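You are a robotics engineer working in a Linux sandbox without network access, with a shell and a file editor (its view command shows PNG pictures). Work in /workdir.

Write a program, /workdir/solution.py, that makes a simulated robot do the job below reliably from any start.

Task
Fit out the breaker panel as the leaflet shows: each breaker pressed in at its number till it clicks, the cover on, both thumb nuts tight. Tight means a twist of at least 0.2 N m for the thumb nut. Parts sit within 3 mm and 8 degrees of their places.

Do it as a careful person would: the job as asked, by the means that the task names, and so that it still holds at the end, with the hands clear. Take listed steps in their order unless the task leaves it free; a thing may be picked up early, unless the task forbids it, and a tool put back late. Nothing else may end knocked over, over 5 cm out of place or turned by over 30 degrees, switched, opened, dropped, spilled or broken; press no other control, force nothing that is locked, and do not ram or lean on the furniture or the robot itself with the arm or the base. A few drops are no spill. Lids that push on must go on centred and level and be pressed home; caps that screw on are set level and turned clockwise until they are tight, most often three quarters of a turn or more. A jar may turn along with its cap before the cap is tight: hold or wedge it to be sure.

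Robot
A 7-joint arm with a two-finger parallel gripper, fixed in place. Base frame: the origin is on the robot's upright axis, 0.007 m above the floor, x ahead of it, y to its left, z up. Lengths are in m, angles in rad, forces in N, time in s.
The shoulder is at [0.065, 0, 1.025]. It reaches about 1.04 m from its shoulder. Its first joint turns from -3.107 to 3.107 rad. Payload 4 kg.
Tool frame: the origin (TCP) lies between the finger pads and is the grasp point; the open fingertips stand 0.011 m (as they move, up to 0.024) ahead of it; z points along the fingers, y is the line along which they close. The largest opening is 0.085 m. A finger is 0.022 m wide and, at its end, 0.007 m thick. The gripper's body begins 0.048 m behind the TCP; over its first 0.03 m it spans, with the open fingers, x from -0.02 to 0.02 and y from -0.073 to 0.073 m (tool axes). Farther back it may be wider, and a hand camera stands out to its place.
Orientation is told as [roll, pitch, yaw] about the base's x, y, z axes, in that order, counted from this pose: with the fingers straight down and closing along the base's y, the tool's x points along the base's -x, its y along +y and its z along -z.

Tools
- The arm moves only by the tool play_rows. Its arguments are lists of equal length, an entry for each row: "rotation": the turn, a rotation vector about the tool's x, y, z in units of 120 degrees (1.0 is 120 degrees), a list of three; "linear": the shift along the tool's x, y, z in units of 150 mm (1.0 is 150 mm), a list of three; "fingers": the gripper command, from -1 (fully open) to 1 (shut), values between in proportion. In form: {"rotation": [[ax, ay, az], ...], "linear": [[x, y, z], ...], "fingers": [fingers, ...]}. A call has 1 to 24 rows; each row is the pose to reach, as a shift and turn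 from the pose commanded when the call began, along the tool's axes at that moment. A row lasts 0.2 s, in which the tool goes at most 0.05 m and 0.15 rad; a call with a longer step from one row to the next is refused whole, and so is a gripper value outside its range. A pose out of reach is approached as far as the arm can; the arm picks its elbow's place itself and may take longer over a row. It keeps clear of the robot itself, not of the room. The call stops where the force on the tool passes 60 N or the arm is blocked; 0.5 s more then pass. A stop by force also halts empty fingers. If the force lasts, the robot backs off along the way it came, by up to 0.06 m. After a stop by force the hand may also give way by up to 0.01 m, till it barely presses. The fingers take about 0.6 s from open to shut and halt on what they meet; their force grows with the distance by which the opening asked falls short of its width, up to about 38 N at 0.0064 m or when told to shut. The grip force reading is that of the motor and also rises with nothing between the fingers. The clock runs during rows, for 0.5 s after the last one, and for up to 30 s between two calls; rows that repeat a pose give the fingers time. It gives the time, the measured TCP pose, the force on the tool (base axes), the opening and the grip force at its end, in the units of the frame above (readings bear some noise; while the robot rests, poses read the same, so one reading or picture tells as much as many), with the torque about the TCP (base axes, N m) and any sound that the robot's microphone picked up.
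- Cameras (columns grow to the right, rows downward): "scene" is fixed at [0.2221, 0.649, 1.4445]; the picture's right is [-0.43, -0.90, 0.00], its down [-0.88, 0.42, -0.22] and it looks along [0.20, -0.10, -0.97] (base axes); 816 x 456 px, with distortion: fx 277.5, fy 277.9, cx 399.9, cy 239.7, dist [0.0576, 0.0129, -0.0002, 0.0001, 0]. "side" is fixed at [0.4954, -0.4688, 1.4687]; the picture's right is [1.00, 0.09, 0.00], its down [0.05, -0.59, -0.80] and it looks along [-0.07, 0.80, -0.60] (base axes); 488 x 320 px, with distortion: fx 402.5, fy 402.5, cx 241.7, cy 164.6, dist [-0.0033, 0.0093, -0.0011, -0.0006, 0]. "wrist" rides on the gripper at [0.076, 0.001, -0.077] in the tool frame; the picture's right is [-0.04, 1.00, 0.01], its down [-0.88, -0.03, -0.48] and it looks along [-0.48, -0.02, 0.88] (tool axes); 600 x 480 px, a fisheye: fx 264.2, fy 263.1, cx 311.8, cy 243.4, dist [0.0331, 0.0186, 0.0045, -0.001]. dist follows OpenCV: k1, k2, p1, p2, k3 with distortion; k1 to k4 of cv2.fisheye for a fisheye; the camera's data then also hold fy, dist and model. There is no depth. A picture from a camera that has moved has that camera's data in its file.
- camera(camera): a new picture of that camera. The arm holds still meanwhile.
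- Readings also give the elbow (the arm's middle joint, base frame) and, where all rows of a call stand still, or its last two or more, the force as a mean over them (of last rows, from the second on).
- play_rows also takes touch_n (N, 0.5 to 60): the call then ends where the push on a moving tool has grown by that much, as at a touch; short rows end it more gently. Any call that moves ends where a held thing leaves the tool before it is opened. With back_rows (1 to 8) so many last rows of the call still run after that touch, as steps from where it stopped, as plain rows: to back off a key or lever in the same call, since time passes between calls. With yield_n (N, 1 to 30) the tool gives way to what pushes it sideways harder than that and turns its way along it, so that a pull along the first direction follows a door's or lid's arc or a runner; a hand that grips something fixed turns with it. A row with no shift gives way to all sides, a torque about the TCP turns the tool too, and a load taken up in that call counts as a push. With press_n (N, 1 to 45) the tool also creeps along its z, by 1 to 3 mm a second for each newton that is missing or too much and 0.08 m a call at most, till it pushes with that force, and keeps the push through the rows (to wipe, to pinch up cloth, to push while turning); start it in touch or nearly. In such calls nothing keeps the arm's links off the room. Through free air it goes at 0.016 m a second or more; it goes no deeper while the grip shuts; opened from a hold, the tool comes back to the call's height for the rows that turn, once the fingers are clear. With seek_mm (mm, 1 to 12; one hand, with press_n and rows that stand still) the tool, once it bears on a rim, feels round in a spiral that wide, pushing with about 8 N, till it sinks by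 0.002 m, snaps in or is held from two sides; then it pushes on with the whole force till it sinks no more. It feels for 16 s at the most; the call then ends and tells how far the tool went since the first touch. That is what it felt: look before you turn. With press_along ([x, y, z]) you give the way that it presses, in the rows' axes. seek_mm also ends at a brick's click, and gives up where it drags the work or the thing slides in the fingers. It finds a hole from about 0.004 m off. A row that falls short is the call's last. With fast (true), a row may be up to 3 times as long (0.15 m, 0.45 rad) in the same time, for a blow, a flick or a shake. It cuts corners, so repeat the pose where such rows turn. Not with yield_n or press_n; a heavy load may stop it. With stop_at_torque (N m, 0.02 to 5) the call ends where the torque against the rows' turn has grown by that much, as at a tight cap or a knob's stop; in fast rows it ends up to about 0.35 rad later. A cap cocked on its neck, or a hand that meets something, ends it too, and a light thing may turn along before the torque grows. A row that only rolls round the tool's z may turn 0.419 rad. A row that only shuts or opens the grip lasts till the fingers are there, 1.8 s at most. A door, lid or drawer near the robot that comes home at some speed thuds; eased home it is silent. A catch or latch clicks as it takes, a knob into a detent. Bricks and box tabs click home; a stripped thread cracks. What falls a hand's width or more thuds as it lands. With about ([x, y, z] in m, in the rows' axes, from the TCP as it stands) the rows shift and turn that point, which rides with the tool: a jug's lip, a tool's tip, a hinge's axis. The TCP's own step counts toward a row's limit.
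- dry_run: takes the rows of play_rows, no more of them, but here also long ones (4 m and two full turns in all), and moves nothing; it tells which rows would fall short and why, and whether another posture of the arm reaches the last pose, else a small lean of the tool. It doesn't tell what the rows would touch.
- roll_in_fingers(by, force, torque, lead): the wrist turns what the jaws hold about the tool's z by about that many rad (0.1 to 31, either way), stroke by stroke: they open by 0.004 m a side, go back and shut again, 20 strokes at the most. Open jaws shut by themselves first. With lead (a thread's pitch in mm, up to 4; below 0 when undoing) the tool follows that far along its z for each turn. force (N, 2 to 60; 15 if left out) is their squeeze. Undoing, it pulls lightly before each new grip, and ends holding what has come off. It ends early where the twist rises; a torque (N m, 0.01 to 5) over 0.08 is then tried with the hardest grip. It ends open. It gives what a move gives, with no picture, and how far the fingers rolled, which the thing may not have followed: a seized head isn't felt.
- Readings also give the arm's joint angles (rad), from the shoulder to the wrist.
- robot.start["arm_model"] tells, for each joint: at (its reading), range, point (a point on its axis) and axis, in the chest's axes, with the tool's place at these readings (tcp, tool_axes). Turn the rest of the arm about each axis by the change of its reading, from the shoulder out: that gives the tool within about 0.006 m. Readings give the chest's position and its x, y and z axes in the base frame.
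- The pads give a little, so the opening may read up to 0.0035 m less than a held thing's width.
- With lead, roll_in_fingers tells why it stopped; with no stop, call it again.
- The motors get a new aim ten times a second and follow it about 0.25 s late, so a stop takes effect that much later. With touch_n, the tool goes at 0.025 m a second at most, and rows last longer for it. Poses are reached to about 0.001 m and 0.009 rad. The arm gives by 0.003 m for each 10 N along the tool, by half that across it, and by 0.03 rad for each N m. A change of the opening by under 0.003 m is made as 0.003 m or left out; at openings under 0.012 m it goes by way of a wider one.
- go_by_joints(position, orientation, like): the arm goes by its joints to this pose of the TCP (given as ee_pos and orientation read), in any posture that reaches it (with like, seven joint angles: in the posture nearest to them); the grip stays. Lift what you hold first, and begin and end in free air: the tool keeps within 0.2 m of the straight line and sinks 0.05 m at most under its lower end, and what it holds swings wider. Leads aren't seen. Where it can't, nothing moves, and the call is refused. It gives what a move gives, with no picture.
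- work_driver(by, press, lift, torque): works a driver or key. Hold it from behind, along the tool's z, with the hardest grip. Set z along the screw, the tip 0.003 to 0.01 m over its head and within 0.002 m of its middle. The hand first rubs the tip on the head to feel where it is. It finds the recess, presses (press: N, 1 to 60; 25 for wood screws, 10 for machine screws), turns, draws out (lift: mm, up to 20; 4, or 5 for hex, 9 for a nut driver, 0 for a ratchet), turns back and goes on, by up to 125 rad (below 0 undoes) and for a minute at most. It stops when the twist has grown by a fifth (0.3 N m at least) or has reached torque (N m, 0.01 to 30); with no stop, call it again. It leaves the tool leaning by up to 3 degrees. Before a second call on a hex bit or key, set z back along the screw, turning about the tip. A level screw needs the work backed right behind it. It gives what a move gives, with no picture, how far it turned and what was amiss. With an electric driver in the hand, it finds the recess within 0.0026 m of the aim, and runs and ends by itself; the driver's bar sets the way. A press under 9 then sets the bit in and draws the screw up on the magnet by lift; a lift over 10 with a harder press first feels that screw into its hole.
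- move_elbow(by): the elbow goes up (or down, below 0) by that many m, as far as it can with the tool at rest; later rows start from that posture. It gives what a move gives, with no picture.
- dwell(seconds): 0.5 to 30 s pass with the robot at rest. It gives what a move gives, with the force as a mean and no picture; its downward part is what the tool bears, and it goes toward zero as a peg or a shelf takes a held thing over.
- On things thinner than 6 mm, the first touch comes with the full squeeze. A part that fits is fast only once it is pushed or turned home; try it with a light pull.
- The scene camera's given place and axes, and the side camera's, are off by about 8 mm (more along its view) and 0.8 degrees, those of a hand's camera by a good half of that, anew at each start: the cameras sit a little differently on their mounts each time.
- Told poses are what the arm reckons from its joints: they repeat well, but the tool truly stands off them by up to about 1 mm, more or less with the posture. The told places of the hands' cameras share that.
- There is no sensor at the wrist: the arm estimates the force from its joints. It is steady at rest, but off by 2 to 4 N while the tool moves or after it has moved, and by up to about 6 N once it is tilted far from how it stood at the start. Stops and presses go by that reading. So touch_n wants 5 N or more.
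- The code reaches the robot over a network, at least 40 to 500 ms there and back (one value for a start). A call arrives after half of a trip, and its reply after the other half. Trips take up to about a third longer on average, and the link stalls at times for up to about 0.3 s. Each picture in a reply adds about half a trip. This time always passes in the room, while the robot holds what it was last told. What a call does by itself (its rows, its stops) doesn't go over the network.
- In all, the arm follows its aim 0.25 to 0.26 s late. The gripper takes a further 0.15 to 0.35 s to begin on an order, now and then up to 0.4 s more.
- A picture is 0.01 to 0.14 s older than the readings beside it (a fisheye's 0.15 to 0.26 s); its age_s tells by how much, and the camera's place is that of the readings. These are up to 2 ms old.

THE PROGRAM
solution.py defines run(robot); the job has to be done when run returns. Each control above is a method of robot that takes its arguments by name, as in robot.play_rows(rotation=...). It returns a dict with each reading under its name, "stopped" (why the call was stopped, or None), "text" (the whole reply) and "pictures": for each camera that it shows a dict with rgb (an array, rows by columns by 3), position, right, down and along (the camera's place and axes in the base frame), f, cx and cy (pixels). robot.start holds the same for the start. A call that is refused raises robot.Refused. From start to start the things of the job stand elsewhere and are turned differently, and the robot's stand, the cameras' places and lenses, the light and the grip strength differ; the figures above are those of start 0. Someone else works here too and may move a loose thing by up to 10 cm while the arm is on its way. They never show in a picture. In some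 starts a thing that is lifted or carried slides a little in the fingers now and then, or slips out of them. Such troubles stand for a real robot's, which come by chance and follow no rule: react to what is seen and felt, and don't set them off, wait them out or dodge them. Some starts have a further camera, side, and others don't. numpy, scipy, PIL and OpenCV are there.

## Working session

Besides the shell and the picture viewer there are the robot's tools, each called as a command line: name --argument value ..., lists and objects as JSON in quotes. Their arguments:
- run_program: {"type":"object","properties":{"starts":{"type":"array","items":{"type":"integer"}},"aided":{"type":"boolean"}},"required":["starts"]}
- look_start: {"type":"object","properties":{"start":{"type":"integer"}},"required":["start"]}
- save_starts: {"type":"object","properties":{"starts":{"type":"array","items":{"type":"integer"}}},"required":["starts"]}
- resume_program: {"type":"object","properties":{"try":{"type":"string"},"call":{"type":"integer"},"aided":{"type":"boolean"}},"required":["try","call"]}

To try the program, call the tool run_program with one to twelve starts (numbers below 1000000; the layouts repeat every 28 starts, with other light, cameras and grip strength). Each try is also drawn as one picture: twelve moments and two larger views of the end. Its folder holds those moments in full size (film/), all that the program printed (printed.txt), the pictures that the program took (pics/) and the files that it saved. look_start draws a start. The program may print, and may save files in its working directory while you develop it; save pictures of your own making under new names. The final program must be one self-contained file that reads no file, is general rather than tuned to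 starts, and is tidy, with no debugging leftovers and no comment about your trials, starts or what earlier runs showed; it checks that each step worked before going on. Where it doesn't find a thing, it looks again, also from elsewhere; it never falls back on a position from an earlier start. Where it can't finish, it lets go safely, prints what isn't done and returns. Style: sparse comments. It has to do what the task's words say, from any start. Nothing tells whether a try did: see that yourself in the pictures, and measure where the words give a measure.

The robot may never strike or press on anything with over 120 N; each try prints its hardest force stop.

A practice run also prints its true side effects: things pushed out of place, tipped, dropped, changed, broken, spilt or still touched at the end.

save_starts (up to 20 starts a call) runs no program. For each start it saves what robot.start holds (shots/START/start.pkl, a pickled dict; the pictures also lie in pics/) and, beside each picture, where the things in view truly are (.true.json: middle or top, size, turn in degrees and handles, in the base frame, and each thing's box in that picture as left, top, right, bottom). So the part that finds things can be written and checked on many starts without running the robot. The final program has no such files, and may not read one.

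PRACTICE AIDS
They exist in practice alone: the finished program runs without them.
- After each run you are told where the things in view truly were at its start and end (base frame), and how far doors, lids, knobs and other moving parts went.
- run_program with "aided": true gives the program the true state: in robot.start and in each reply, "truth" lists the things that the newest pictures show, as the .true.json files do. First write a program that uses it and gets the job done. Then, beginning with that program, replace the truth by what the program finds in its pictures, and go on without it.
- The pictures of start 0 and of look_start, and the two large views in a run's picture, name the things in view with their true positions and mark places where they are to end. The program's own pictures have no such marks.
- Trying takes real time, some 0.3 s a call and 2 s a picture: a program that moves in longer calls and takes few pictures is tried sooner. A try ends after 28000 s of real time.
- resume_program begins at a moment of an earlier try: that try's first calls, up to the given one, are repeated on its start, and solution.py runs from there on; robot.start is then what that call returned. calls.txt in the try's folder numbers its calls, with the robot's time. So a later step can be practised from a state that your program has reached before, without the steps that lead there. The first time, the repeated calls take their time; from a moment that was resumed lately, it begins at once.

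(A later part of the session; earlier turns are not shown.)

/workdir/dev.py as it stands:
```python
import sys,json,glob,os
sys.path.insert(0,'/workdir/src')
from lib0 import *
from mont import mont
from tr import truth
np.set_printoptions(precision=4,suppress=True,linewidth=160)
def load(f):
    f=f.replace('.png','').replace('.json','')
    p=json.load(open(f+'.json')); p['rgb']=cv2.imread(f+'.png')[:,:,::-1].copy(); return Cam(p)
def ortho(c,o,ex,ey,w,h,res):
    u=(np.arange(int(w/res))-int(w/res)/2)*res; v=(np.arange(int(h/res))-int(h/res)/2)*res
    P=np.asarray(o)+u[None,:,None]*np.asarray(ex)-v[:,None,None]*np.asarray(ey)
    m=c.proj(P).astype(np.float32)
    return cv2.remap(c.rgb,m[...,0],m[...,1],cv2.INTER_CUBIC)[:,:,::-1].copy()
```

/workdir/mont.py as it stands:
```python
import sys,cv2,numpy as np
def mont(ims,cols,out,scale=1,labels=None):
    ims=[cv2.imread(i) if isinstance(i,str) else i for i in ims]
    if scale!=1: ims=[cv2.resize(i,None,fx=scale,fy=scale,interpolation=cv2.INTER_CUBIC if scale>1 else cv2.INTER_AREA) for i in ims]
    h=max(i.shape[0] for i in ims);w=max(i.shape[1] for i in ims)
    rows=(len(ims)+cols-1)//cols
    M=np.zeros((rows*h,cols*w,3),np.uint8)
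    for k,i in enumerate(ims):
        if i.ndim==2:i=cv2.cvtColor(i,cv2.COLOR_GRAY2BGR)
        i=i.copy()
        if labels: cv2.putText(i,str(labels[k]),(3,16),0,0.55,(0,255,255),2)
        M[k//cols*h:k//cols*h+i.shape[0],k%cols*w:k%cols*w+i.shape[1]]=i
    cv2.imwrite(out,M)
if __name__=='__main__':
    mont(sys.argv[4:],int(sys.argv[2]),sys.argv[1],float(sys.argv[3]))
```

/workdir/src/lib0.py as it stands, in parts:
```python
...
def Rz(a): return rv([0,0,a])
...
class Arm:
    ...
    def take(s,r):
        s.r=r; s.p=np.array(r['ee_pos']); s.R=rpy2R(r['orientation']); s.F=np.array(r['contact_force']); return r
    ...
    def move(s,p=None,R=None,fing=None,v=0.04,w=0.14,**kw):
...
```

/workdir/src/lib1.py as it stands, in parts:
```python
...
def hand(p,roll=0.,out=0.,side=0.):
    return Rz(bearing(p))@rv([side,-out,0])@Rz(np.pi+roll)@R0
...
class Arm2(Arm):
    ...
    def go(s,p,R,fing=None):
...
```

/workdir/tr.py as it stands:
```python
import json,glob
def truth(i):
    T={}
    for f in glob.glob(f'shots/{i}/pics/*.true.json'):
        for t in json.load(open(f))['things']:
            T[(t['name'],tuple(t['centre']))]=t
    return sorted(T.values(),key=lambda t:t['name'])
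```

View /workdir/v/a.png

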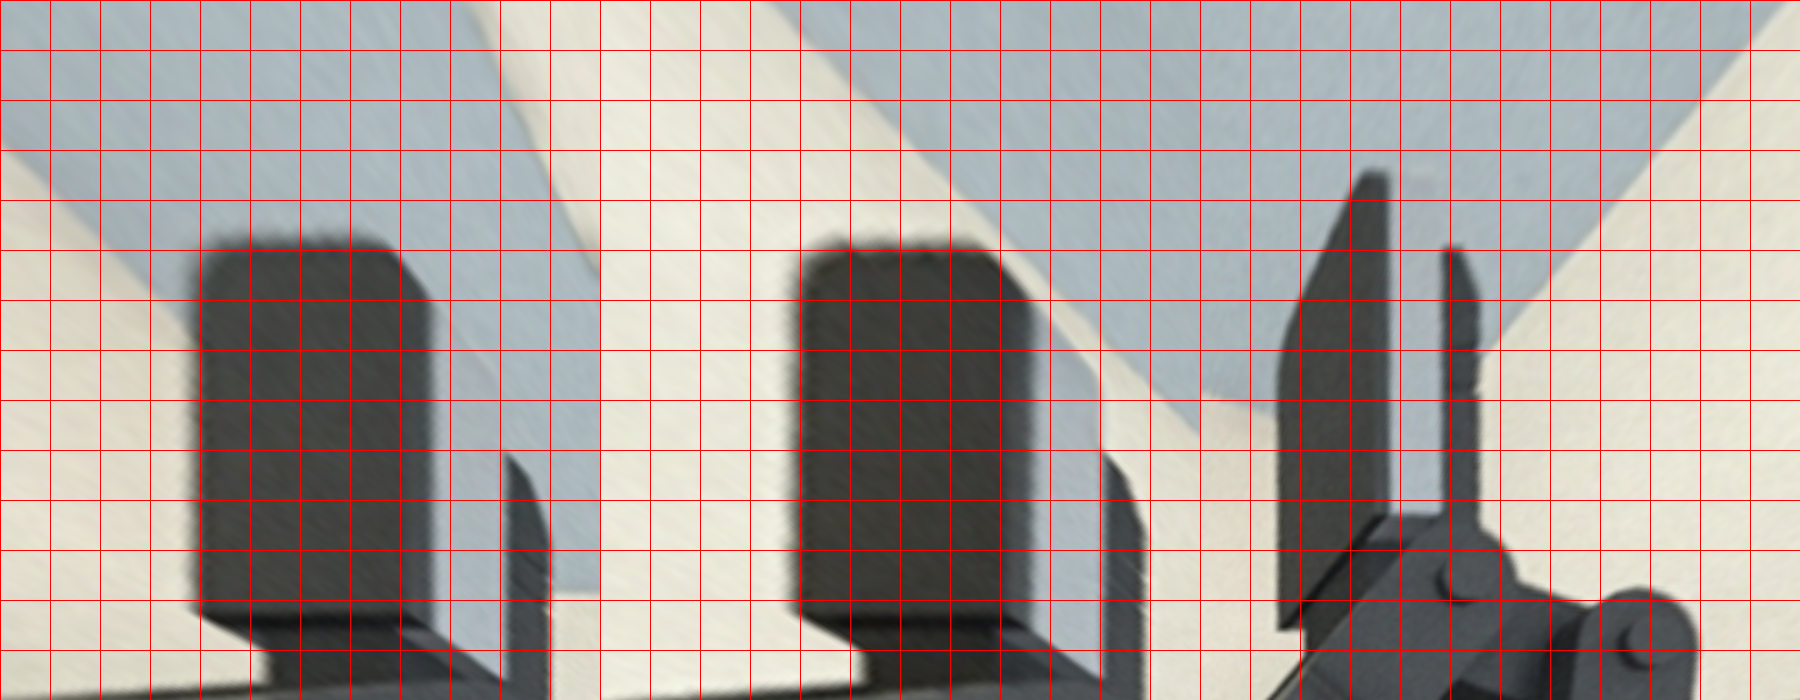

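```bash
cd /workdir && sed 's/ my .*//' runs/006_start17/printed.txt | head -36; python3 -c "
from dev import *
f=sorted(glob.glob('runs/006_start17/pics/*wrist.png'))[1:]
f=[f[i] for i in (0,2,3,5,7,9,11,12,13)]
mont(f,3,'v/a.png',1,[x[-13:-10] for x in f])"
```

```text
above t 7.7 p [0.1293 0.5706 0.8967] err [-0.4 -0.3 -0.3] [-3.  2.  2.] F [-0.2, -1.5, 0.5] T [0.01, 0.08, 0.16] op 0.0664 0.1 q [ 1.83  0.7  -0.05  1.91  1.56  0.88 -2.48]
pre t 9.0 p [0.104  0.5504 0.7997] err [-0.4  0.4 -0.3] [ 3. -2. -1.] F [0.5, -0.7, 1.7] T [-0.28, 0.21, 0.19] op 0.0664 0.0 q [ 1.9   0.92 -0.05  1.95  1.71  0.94 -2.81]
     [['forty amp breaker', [0.157, 0.594, 0.77], [0.051, 0.075, 0.071], 39.0, 90, [0.744, 0.795]]]
at t 10.7 p [0.1303 0.5707 0.7771] err [ 0.6 -0.2  0.1] [ 1. -2. -2.] F [-1.0, -3.1, 0.5] T [0.03, 0.07, 0.25] op 0.0664 0.0 q [ 1.86  0.98 -0.02  1.91  1.78  0.9  -2.83]
     [['forty amp breaker', [0.157, 0.594, 0.77], [0.051, 0.075, 0.071], 39.0, 90, [0.744, 0.795]]]
shut t 13.0 p [0.1295 0.5704 0.7772] err [-0.2 -0.5  0.2] [ 2. -1. -1.] F [-1.2, -3.0, 0.3] T [-0.02, -0.01, 0.23] op 0.0424 77.6 q [ 1.86  0.98 -0.02  1.91  1.78  0.9  -2.84]
     {'mean force': [-1.06, -2.9, 0.47]}
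     [['forty amp breaker', [0.157, 0.594, 0.77], [0.051, 0.075, 0.071], -44.0, 90, [0.744, 0.795]]]
lift t 14.6 p [0.129  0.5702 0.8461] err [-0.7 -0.7 -0.9] [-1.  3. -1.] F [0.7, -2.6, -0.6] T [-0.21, 0.28, 0.26] op 0.0424 77.4 q [ 1.85  0.82 -0.03  1.92  1.66  0.88 -2.64]
     [['forty amp breaker', [0.157, 0.594, 0.839], [0.051, 0.075, 0.071], 45.0, 90, [0.813, 0.864]]]
turned t 18.6 p [0.1458 0.6139 0.8559] err [ 0.3 -0.6  0.4] [ 4. -1.  1.] F [-1.0, -1.9, 0.9] T [-0.07, -0.38, -0.24] op 0.0424 77.2 q [ 0.66  1.05 -1.    1.47  0.42  0.66 -2.25]
     [['forty amp breaker', [0.14, 0.619, 0.819], [0.051, 0.075, 0.071], -43.0, 0, [0.784, 0.855]]]
low t 20.2 p [0.1456 0.614  0.82  ] err [ 0.1 -0.5 -0.5] [ 3.  1. -0.] F [-0.7, -2.6, 1.8] T [-0.06, -0.32, -0.16] op 0.0424 77.9 q [ 0.67  1.1  -0.95  1.49  0.44  0.6  -2.23]
low t 21.3 p [0.1452 0.6144 0.8169] err [-0.3 -0.1 -0.6] [3. 1. 2.] F [-1.4, -2.2, 1.7] T [-0.07, -0.39, -0.21] op 0.0424 77.4 q [ 0.68  1.11 -0.95  1.49  0.44  0.59 -2.23]
low t 22.5 p [0.1456 0.6143 0.8163] err [ 0.1 -0.2  0.8] [2. 1. 1.] F [-0.6, -2.5, 3.8] T [-0.15, -0.33, -0.18] op 0.0424 77.5 q [ 0.68  1.11 -0.95  1.49  0.44  0.59 -2.23]
low t 23.4 p [0.1456 0.6144 0.8163] err [ 0.1 -0.1  1.8] [2. 1. 1.] F [-0.9, -2.3, 6.2] T [-0.21, -0.29, -0.16] op 0.0424 77.8 q [ 0.68  1.11 -0.95  1.49  0.44  0.6  -2.23]
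     [['forty amp breaker', [0.14, 0.62, 0.78], [0.051, 0.075, 0.071], -43.0, 0, [0.744, 0.815]]]
open t 25.4 p [0.1457 0.6141 0.8163] err [ 0.2 -0.4  1.8] [ 1. -0.  0.] F [-1.3, -1.9, 3.8] T [-0.08, -0.33, -0.19] op 0.0656 0.1 q [ 0.68  1.11 -0.95  1.49  0.44  0.59 -2.22]
     {'mean force': [-1.33, -1.85, 3.49]}
     [['forty amp breaker', [0.14, 0.62, 0.78], [0.051, 0.075, 0.071], -43.0, 0, [0.744, 0.815]]]
above t 28.7 p [0.1404 0.6194 0.8723] err [ 0.4 -0.6 -0.1] [1. 4. 1.] F [-0.8, -1.6, 2.6] T [0.31, -0.18, 0.01] op 0.0656 0.1 q [ 1.18  0.99 -0.65  1.    0.55  1.31 -2.49]
     [['forty amp breaker', [0.14, 0.62, 0.78], [0.051, 0.075, 0.071], -43.0, 0, [0.744, 0.815]]]
at t 30.5 p [0.14   0.6196 0.8124] err [ 0.  -0.4  0. ] [1. 4. 1.] F [-0.1, -1.9, 3.1] T [0.29, -0.02, -0.05] op 0.0656 0.1 q [ 1.18  1.05 -0.63  1.06  0.58  1.19 -2.52]
shut t 32.6 p [0.1399 0.6194 0.8128] err [-0.1 -0.6  0.4] [-0.  4.  1.] F [-0.5, -1.5, 2.0] T [0.24, 0.0, -0.08] op 0.0424 77.9 q [ 1.18  1.05 -0.63  1.07  0.58  1.19 -2.52]
     {'mean force': [-0.32, -1.98, 2.53]}
     [['forty amp breaker', [0.14, 0.62, 0.78], [0.051, 0.075, 0.071], -43.0, 0, [0.744, 0.815]]]
lift t 34.2 p [0.1398 0.6188 0.9064] err [-0.2 -1.2 -1. ] [-2.  5.  1.] F [0.9, -1.3, -1.5] T [0.21, 0.17, -0.03] op 0.0424 78.1 q [ 1.19  0.96 -0.67  0.94  0.53  1.39 -2.47]
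     [['forty amp breaker', [0.14, 0.62, 0.875], [0.051, 0.075, 0.071], -43.0, 0, [0.839, 0.91]]]
over t 36.9 p [0.2536 0.4458 0.9071] err [ 0.   0.9 -0.9] [-0.  1.  0.] F [-0.1, -0.6, 1.4] T [0.22, -0.14, -0.03] op 0.0424 77.8 q [ 0.71  0.68 -0.75  1.56  0.49  1.1  -2.32]
     [['forty amp breaker', [0.253, 0.446, 0.874], [0.051, 0.075, 0.071], -43.0, 0, [0.839, 0.91]]]
pre t 40.4 p [0.2534 0.4448 0.8429] err [-0.2 -0.1 -0.1] [-0.  1.  0.] F [0.5, 0.0, -1.3] T [0.14, 0.1, -0.06] op 0.0424 78.0 q [ 0.74  0.76 -0.7   1.64  0.57  0.95 -2.38]
     [['forty amp breaker', [0.253, 0.445, 0.81], [0.051, 0.075, 0.071], -43.0, 0, [0.774, 0.845]]]
14 t 41.7 p [0.2535 0.4456 0.8367] err [-0.1  0.7 -0.3] [ 1. -1. -0.] F [0.4, -0.9, -0.4] T [0.29, 0.13, -0.1] op 0.0424 78.0 q [ 0.74  0.77 -0.69  1.65  0.57  0.94 -2.39]
12 t 42.6 p [0.2537 0.4451 0.8345] err [ 0.1  0.2 -0.5] [ 0. -0.  0.] F [-0.2, -0.2, -0.9] T [0.19, 0.03, -0.1] op 0.0424 77.8 q [ 0.74  0.77 -0.68  1.65  0.58  0.93 -2.39]
10 t 43.5 p [0.2538 0.4452 0.833 ] err [0.2 0.3 0. ] [ 0. -0.  0.] F [-0.9, 1.0, -0.8] T [0.02, -0.03, -0.11] op 0.0424 77.8 q [ 0.74  0.78 -0.68  1.65  0.58  0.93 -2.39]
8 t 44.4 p [0.2538 0.4452 0.831 ] err [0.2 0.3 0. ] [ 0. -0.  0.] F [-1.0, -0.9, -1.1] T [0.28, -0.07, -0.13] op 0.0424 78.4 q [ 0.74  0.78 -0.68  1.65  0.58  0.92 -2.39]
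```

View /workdir/v/a.png

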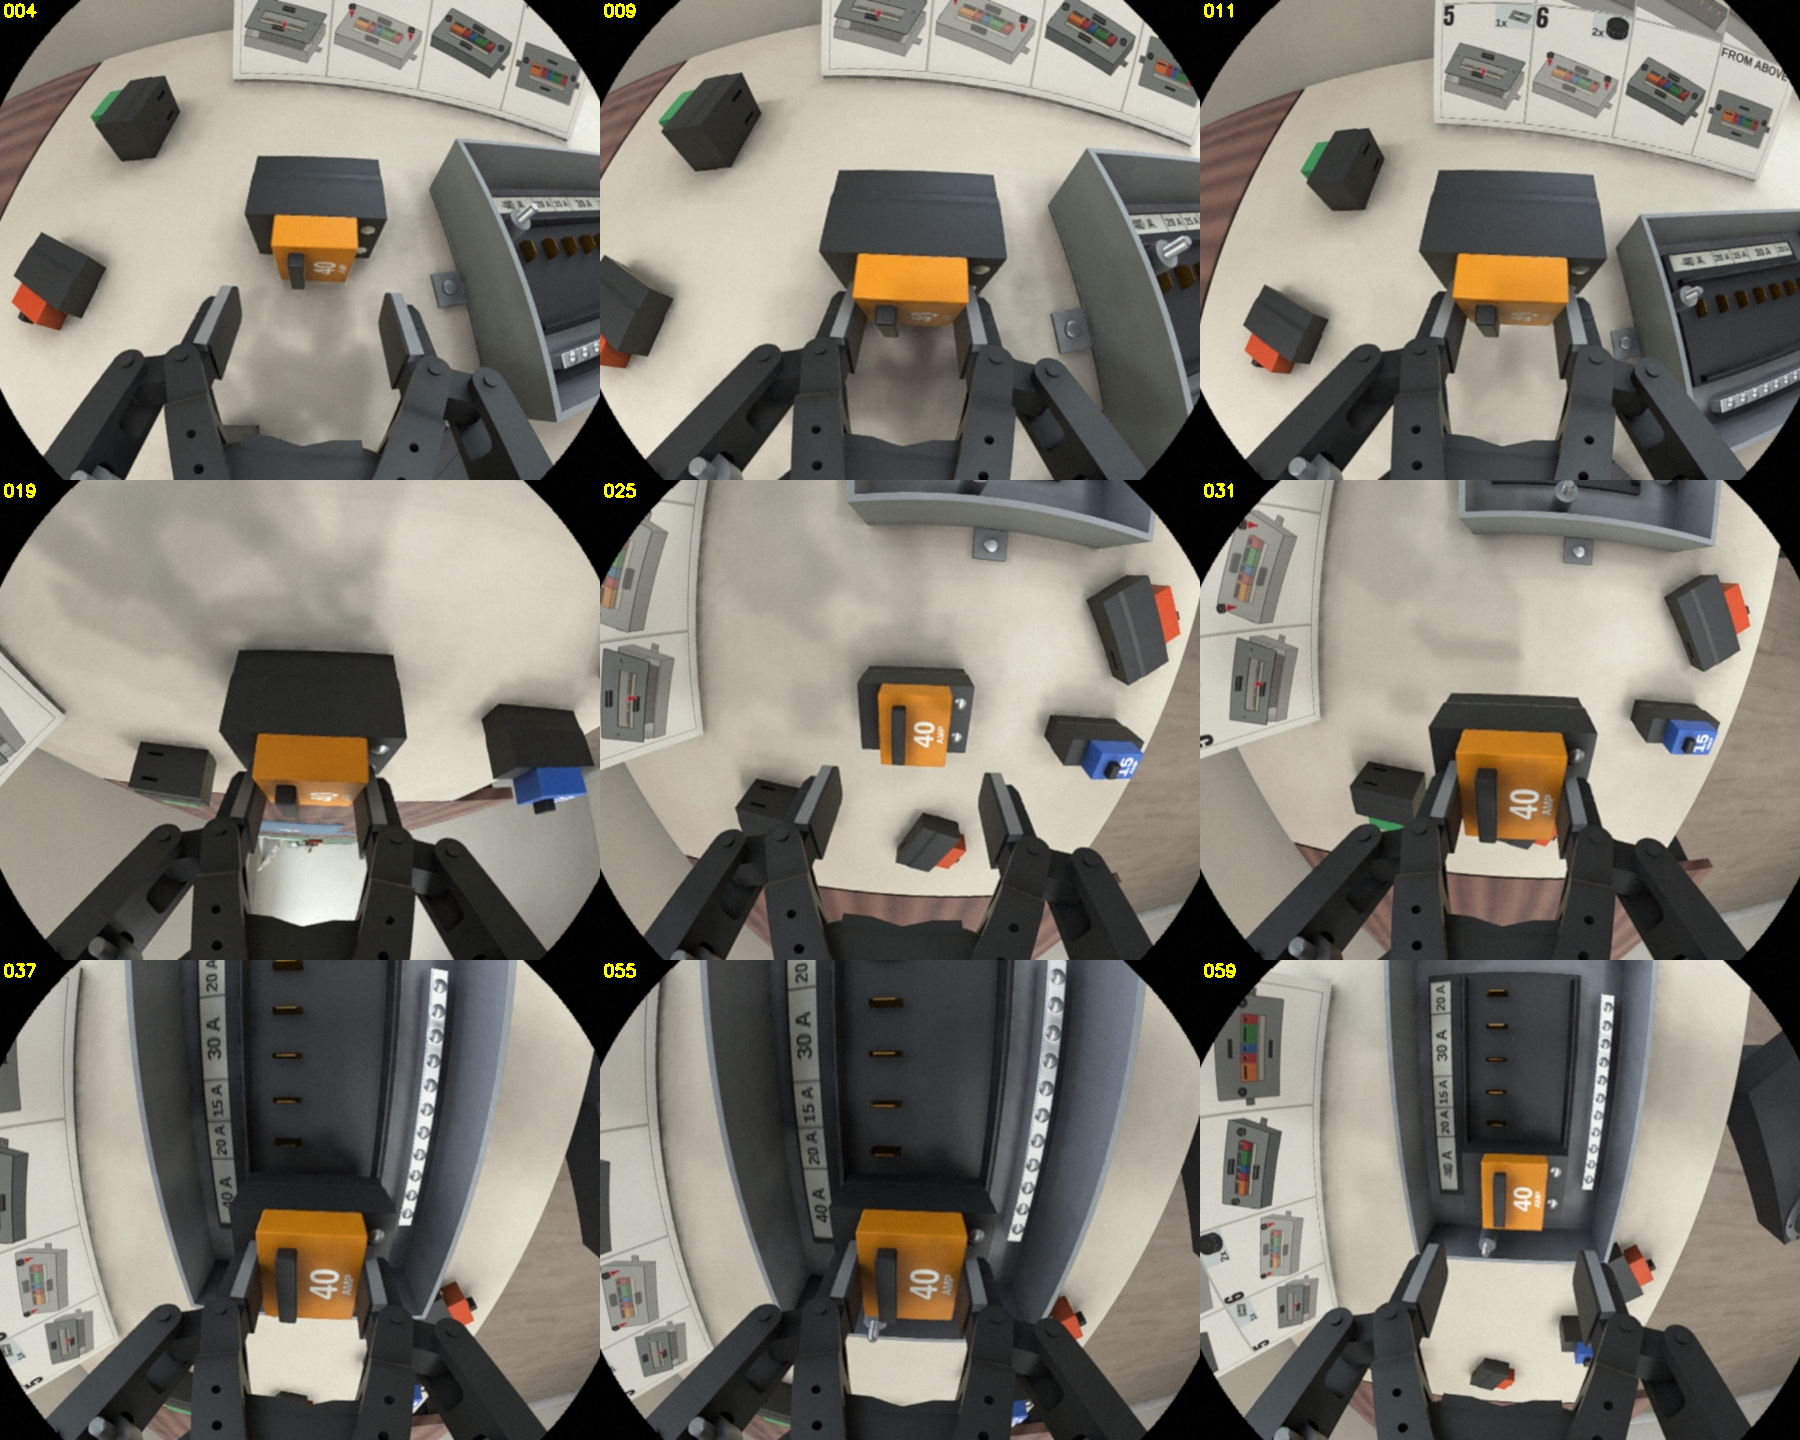

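View /workdir/runs/006_start17/film.png

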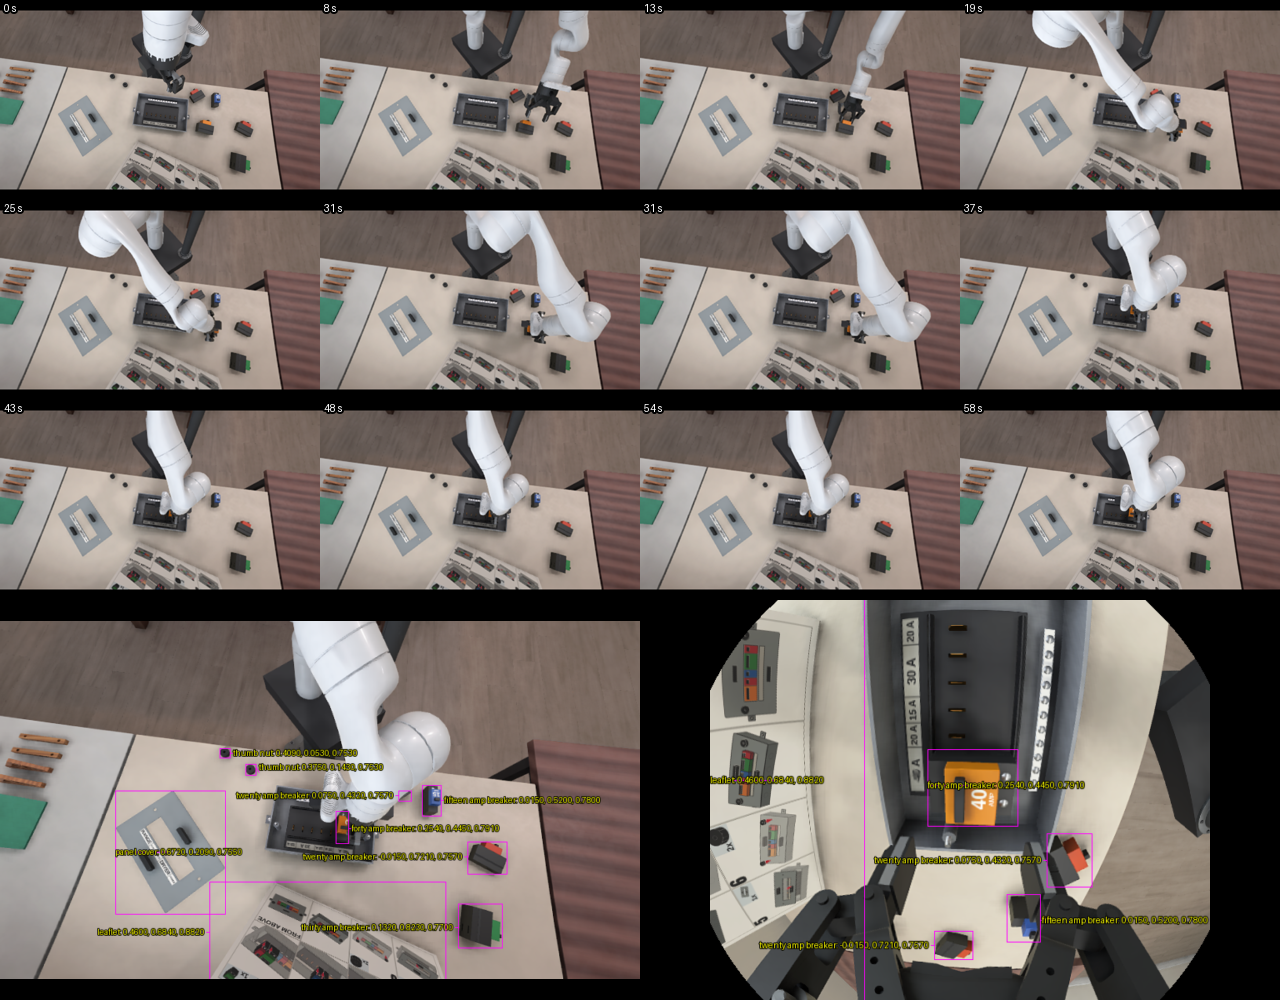

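```bash
cd /workdir && tail -22 runs/006_start17/calls.txt | tr '\n' ';'; cat > src/e1.py <<'E'
def tip(w): return .011+np.sqrt(.0571**2-(.0376-(.085-w)/2)**2)-.043
def fg(w): return float(np.clip(1-2*w/.085,-1,1))
def run(robot):
    np.set_printoptions(suppress=True,linewidth=250)
    print(list(robot.start))
    a=Arm2(robot); s=1.0156; zt=.744
    PP=np.array([.3008,.4015,zt]); PR=Rz(-.7517)
    def rep(t):
        a.rep(t); x={k:v for k,v in a.r.items() if k not in ('text','clock','ee_pos','orientation','contact_force','ft_torque','opening','gripper_force','joint angles','elbow','chest position','chest axes','pictures','truth',"joints allow a turn about the tool's z of") and v is not None}
        if x: print('    ',x)
    def tr(n):
        r=robot.camera(camera='wrist'); print('    ',[list(t.values()) for t in r.get('truth',[]) if n in t['name']]); return [t for t in r.get('truth',[]) if n in t['name']]
    def settle(p,R):
        a.cp,a.cR=a.p.copy(),a.R.copy(); a.move(p,R)
    pt=np.array([.2536,.4449,.823])
    a.move(pt+Z*.002,v=.003)
    for d in np.arange(-8,-30,-3):
        a.move(pt+Z*d*1e-3,v=.003); rep(str(d))
        if a.F[2]>48: break
    tr('forty')
    a.move(pt); rep('relax'); a.move(pt+Z*.004); rep('pull');a.move(pt); a.move(fing=fg(.06)); a.move(pt+Z*.08); tr('forty')
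    cR=Rz(1.6203); cp=np.array([.6716,.2085,zt])
    pg=cp+cR@np.array([0,.048,.002])*s+Z*(.001+tip(.012)); Rg=cR@np.diag([1.,-1,-1])
    a.go(pg+Z*.12,Rg,fg(.04)); a.move(pg+Z*.03); settle(pg+Z*.03,Rg); tr('cover'); a.move(pg,v=.01); rep('at'); a.move(fing=1); rep('shut'); tr('cover')
    Rh=a.R.T@cR; ph=a.R.T@(cp-a.p)
    a.move(pg+Z*.02,v=.01); rep('lift'); tr('cover'); a.move(pg+Z*.10); rep('lift'); tr('cover')
    seat=PP+Z*.056*s; Rt=PR@Rh.T; pt=seat-Rt@ph
    a.go(pt+Z*.045,Rt); rep('over'); settle(pt+Z*.03,Rt); tr('cover')
    for d in (20,15,12,9,6,3,1,-1,-3,-6):
        a.move(pt+Z*d*1e-3,v=.003); rep(str(d))
        if d==15: tr('cover')
        if a.F[2]>10: break
    tr('cover')
    a.move(pt); a.move(fing=fg(.04)); a.move(pt+Z*.06); tr('cover')
    for nut,sx in (([.409,.053,zt],-.116),([.375,.143,zt],.116)):
        pg=np.array(nut)+Z*(.003+tip(.027)); Rg=hand(pg)
        a.go(pg+Z*.12,Rg,fg(.05)); a.move(pg+Z*.03); 
        t=min(tr('nut'),key=lambda t:np.linalg.norm(t['centre']-pg)); pg[:2]=t['centre'][:2]
        settle(pg+Z*.03,Rg); a.move(pg,v=.01); a.move(fing=1); rep('nut'); tr('nut')
        a.move(pg+Z*.11); tr('nut')
        pt=PP+PR@np.array([sx,.02,.058])*s+Z*(.003+tip(.027)); Rt=PR@np.diag([1.,-1,-1])@Rz(-np.pi/2)
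        a.go(pt+Z*.05,Rt); a.move(pt+Z*.02); settle(pt+Z*.016,Rt); tr('nut')
        for d in (12,10,8,6,4,2,0):
            a.move(pt+Z*d*1e-3,v=.003); rep(str(d))
            if a.F[2]>8: break
        tr('nut')
        for k in range(3):
            r=a.take(robot.roll_in_fingers(by=31,force=30,torque=.35,lead=1.0)); a.cp,a.cR=a.p.copy(),a.R.copy(); rep('roll'); print(r['text']); tr('nut')
        a.move(a.p+Z*.06,fing=fg(r['opening'])); tr('nut')
E
cat src/lib0.py src/lib1.py src/e1.py > solution.py
```

```text
29 39.5 s play_rows;30 40.4 s play_rows;31 40.6 s camera;32 41.7 s play_rows;33 42.6 s play_rows;34 43.5 s play_rows;35 44.4 s play_rows;36 45.3 s play_rows;37 46.2 s play_rows;38 47.1 s play_rows;39 48.1 s play_rows;40 49.0 s play_rows;41 49.9 s play_rows;42 50.8 s play_rows;43 51.7 s play_rows;44 52.6 s play_rows;45 53.5 s play_rows;46 53.7 s camera;47 54.7 s play_rows;48 56.2 s play_rows;49 58.1 s play_rows;50 58.2 s camera;
```

resume_program --try "006_start17" --call 33 --aided true

```text
start 17: the program ran to its end; ended at 480 s after 98 calls; force stops 0; side effects: none; picture: runs/007_start17/film.png
truly, at the start (base frame, m): panel cover middle [0.672, 0.209, 0.755], turned 93.0 degrees; forty amp breaker middle [0.157, 0.594, 0.77], turned 39.0 degrees; twenty amp breaker middle [0.075, 0.432, 0.757], turned 84.0 degrees; fifteen amp breaker middle [0.015, 0.52, 0.78], turned -43.0 degrees; thirty amp breaker middle [0.132, 0.823, 0.77], turned -51.0 degrees; twenty amp breaker middle [-0.015, 0.721, 0.757], turned 24.0 degrees; thumb nut middle [0.375, 0.143, 0.753], turned 69.0 degrees; thumb nut middle [0.409, 0.053, 0.753], turned 26.0 degrees
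truly, at the end (base frame, m): panel cover middle [0.302, 0.402, 0.811], turned -43.0 degrees; forty amp breaker middle [0.254, 0.445, 0.79], turned -43.0 degrees; twenty amp breaker middle [0.075, 0.432, 0.757], turned 84.0 degrees; fifteen amp breaker middle [0.015, 0.52, 0.78], turned -43.0 degrees; thirty amp breaker middle [0.132, 0.823, 0.77], turned -51.0 degrees; twenty amp breaker middle [-0.015, 0.721, 0.757], turned 24.0 degrees; thumb nut middle [0.402, 0.335, 0.811], turned -108.0 degrees; thumb nut middle [0.228, 0.497, 0.811], turned -57.0 degrees; leaflet middle [0.46, 0.684, 0.882], turned -58.0 degrees
elbow: [0.1499, 0.2821, 1.3239]
chest position: [0.0002, 0.0, 1.0248]
chest axes: [[1.0, 0.0, 0.0], [0.0, 1.0, 0.0], [0.0, 0.0, 1.0]]
fingers rolled: 16.232
strokes: 6
     [['thumb nut', [0.402, 0.335, 0.814], [0.027, 0.027, 0.016], -118.0, 0, [0.806, 0.822]], ['thumb nut', [0.228, 0.497, 0.811], [0.027, 0.027, 0.016], -57.0, 0, [0.803, 0.819]]]
roll t 434.7 p [0.4017 0.3349 0.8337] err [0. 0. 0.] [0. 0. 0.] F [-0.2, -2.6, 3.9] T [0.47, -0.05, -0.14] op 0.0392 0.1 q [ 1.25  0.75  0.79  1.72 -0.66  0.96 -3.05] my [ 0.77  0.64  0.    1.69 -0.02  0.8   2.68]
     {'mean force': [-0.13, -2.74, 3.87], 'fingers rolled': 12.566, 'strokes': 5}
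clock: 434.7
ee_pos: [0.4017, 0.3349, 0.8337]
orientation: [0.012, 0.007, 0.293]
contact_force: [-0.2, -2.6, 3.9]
mean force: [-0.13, -2.74, 3.87]
ft_torque: [0.47, -0.05, -0.14]
opening: 0.0392
gripper_force: 0.1
joint angles: [1.255, 0.752, 0.794, 1.717, -0.658, 0.96, -3.046]
elbow: [0.1569, 0.2741, 1.329]
chest position: [0.0002, 0.0, 1.0248]
chest axes: [[1.0, 0.0, 0.0], [0.0, 1.0, 0.0], [0.0, 0.0, 1.0]]
fingers rolled: 12.566
strokes: 5
     [['thumb nut', [0.402, 0.335, 0.812], [0.027, 0.027, 0.016], -118.0, 0, [0.804, 0.82]], ['thumb nut', [0.228, 0.497, 0.811], [0.027, 0.027, 0.016], -57.0, 0, [0.803, 0.819]]]
roll t 478.4 p [0.4017 0.3342 0.8331] err [0. 0. 0.] [0. 0. 0.] F [-0.4, -1.0, 3.0] T [0.31, -0.08, -0.04] op 0.0392 0.0 q [ 1.09  0.68  0.5   1.71 -0.42  0.86 -2.02] my [ 0.77  0.64  0.    1.7  -0.01  0.8  -2.38]
     {'stopped': 'the twist at the wrist rose to the torque asked for', 'mean force': [-0.4, -1.08, 2.74], 'fingers rolled': 5.603, 'strokes': 4}
clock: 478.4
ee_pos: [0.4017, 0.3342, 0.8331]
orientation: [0.005, -0.009, 1.516]
contact_force: [-0.4, -1.0, 3.0]
mean force: [-0.4, -1.08, 2.74]
ft_torque: [0.31, -0.08, -0.04]
opening: 0.0392
gripper_force: 0.0
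joint angles: [1.087, 0.679, 0.503, 1.714, -0.424, 0.859, -2.023]
elbow: [0.1891, 0.233, 1.3498]
chest position: [0.0002, 0.0, 1.0248]
chest axes: [[1.0, 0.0, 0.0], [0.0, 1.0, 0.0], [0.0, 0.0, 1.0]]
fingers rolled: 5.603
strokes: 4
stopped: the twist at the wrist rose to the torque asked for
     [['thumb nut', [0.402, 0.335, 0.811], [0.027, 0.027, 0.016], -108.0, 0, [0.803, 0.819]], ['thumb nut', [0.228, 0.497, 0.811], [0.027, 0.027, 0.016], -57.0, 0, [0.803, 0.819]]]
     [['thumb nut', [0.402, 0.335, 0.811], [0.027, 0.027, 0.016], -108.0, 0, [0.803, 0.819]], ['thumb nut', [0.228, 0.497, 0.811], [0.027, 0.027, 0.016], -57.0, 0, [0.803, 0.819]]]
```

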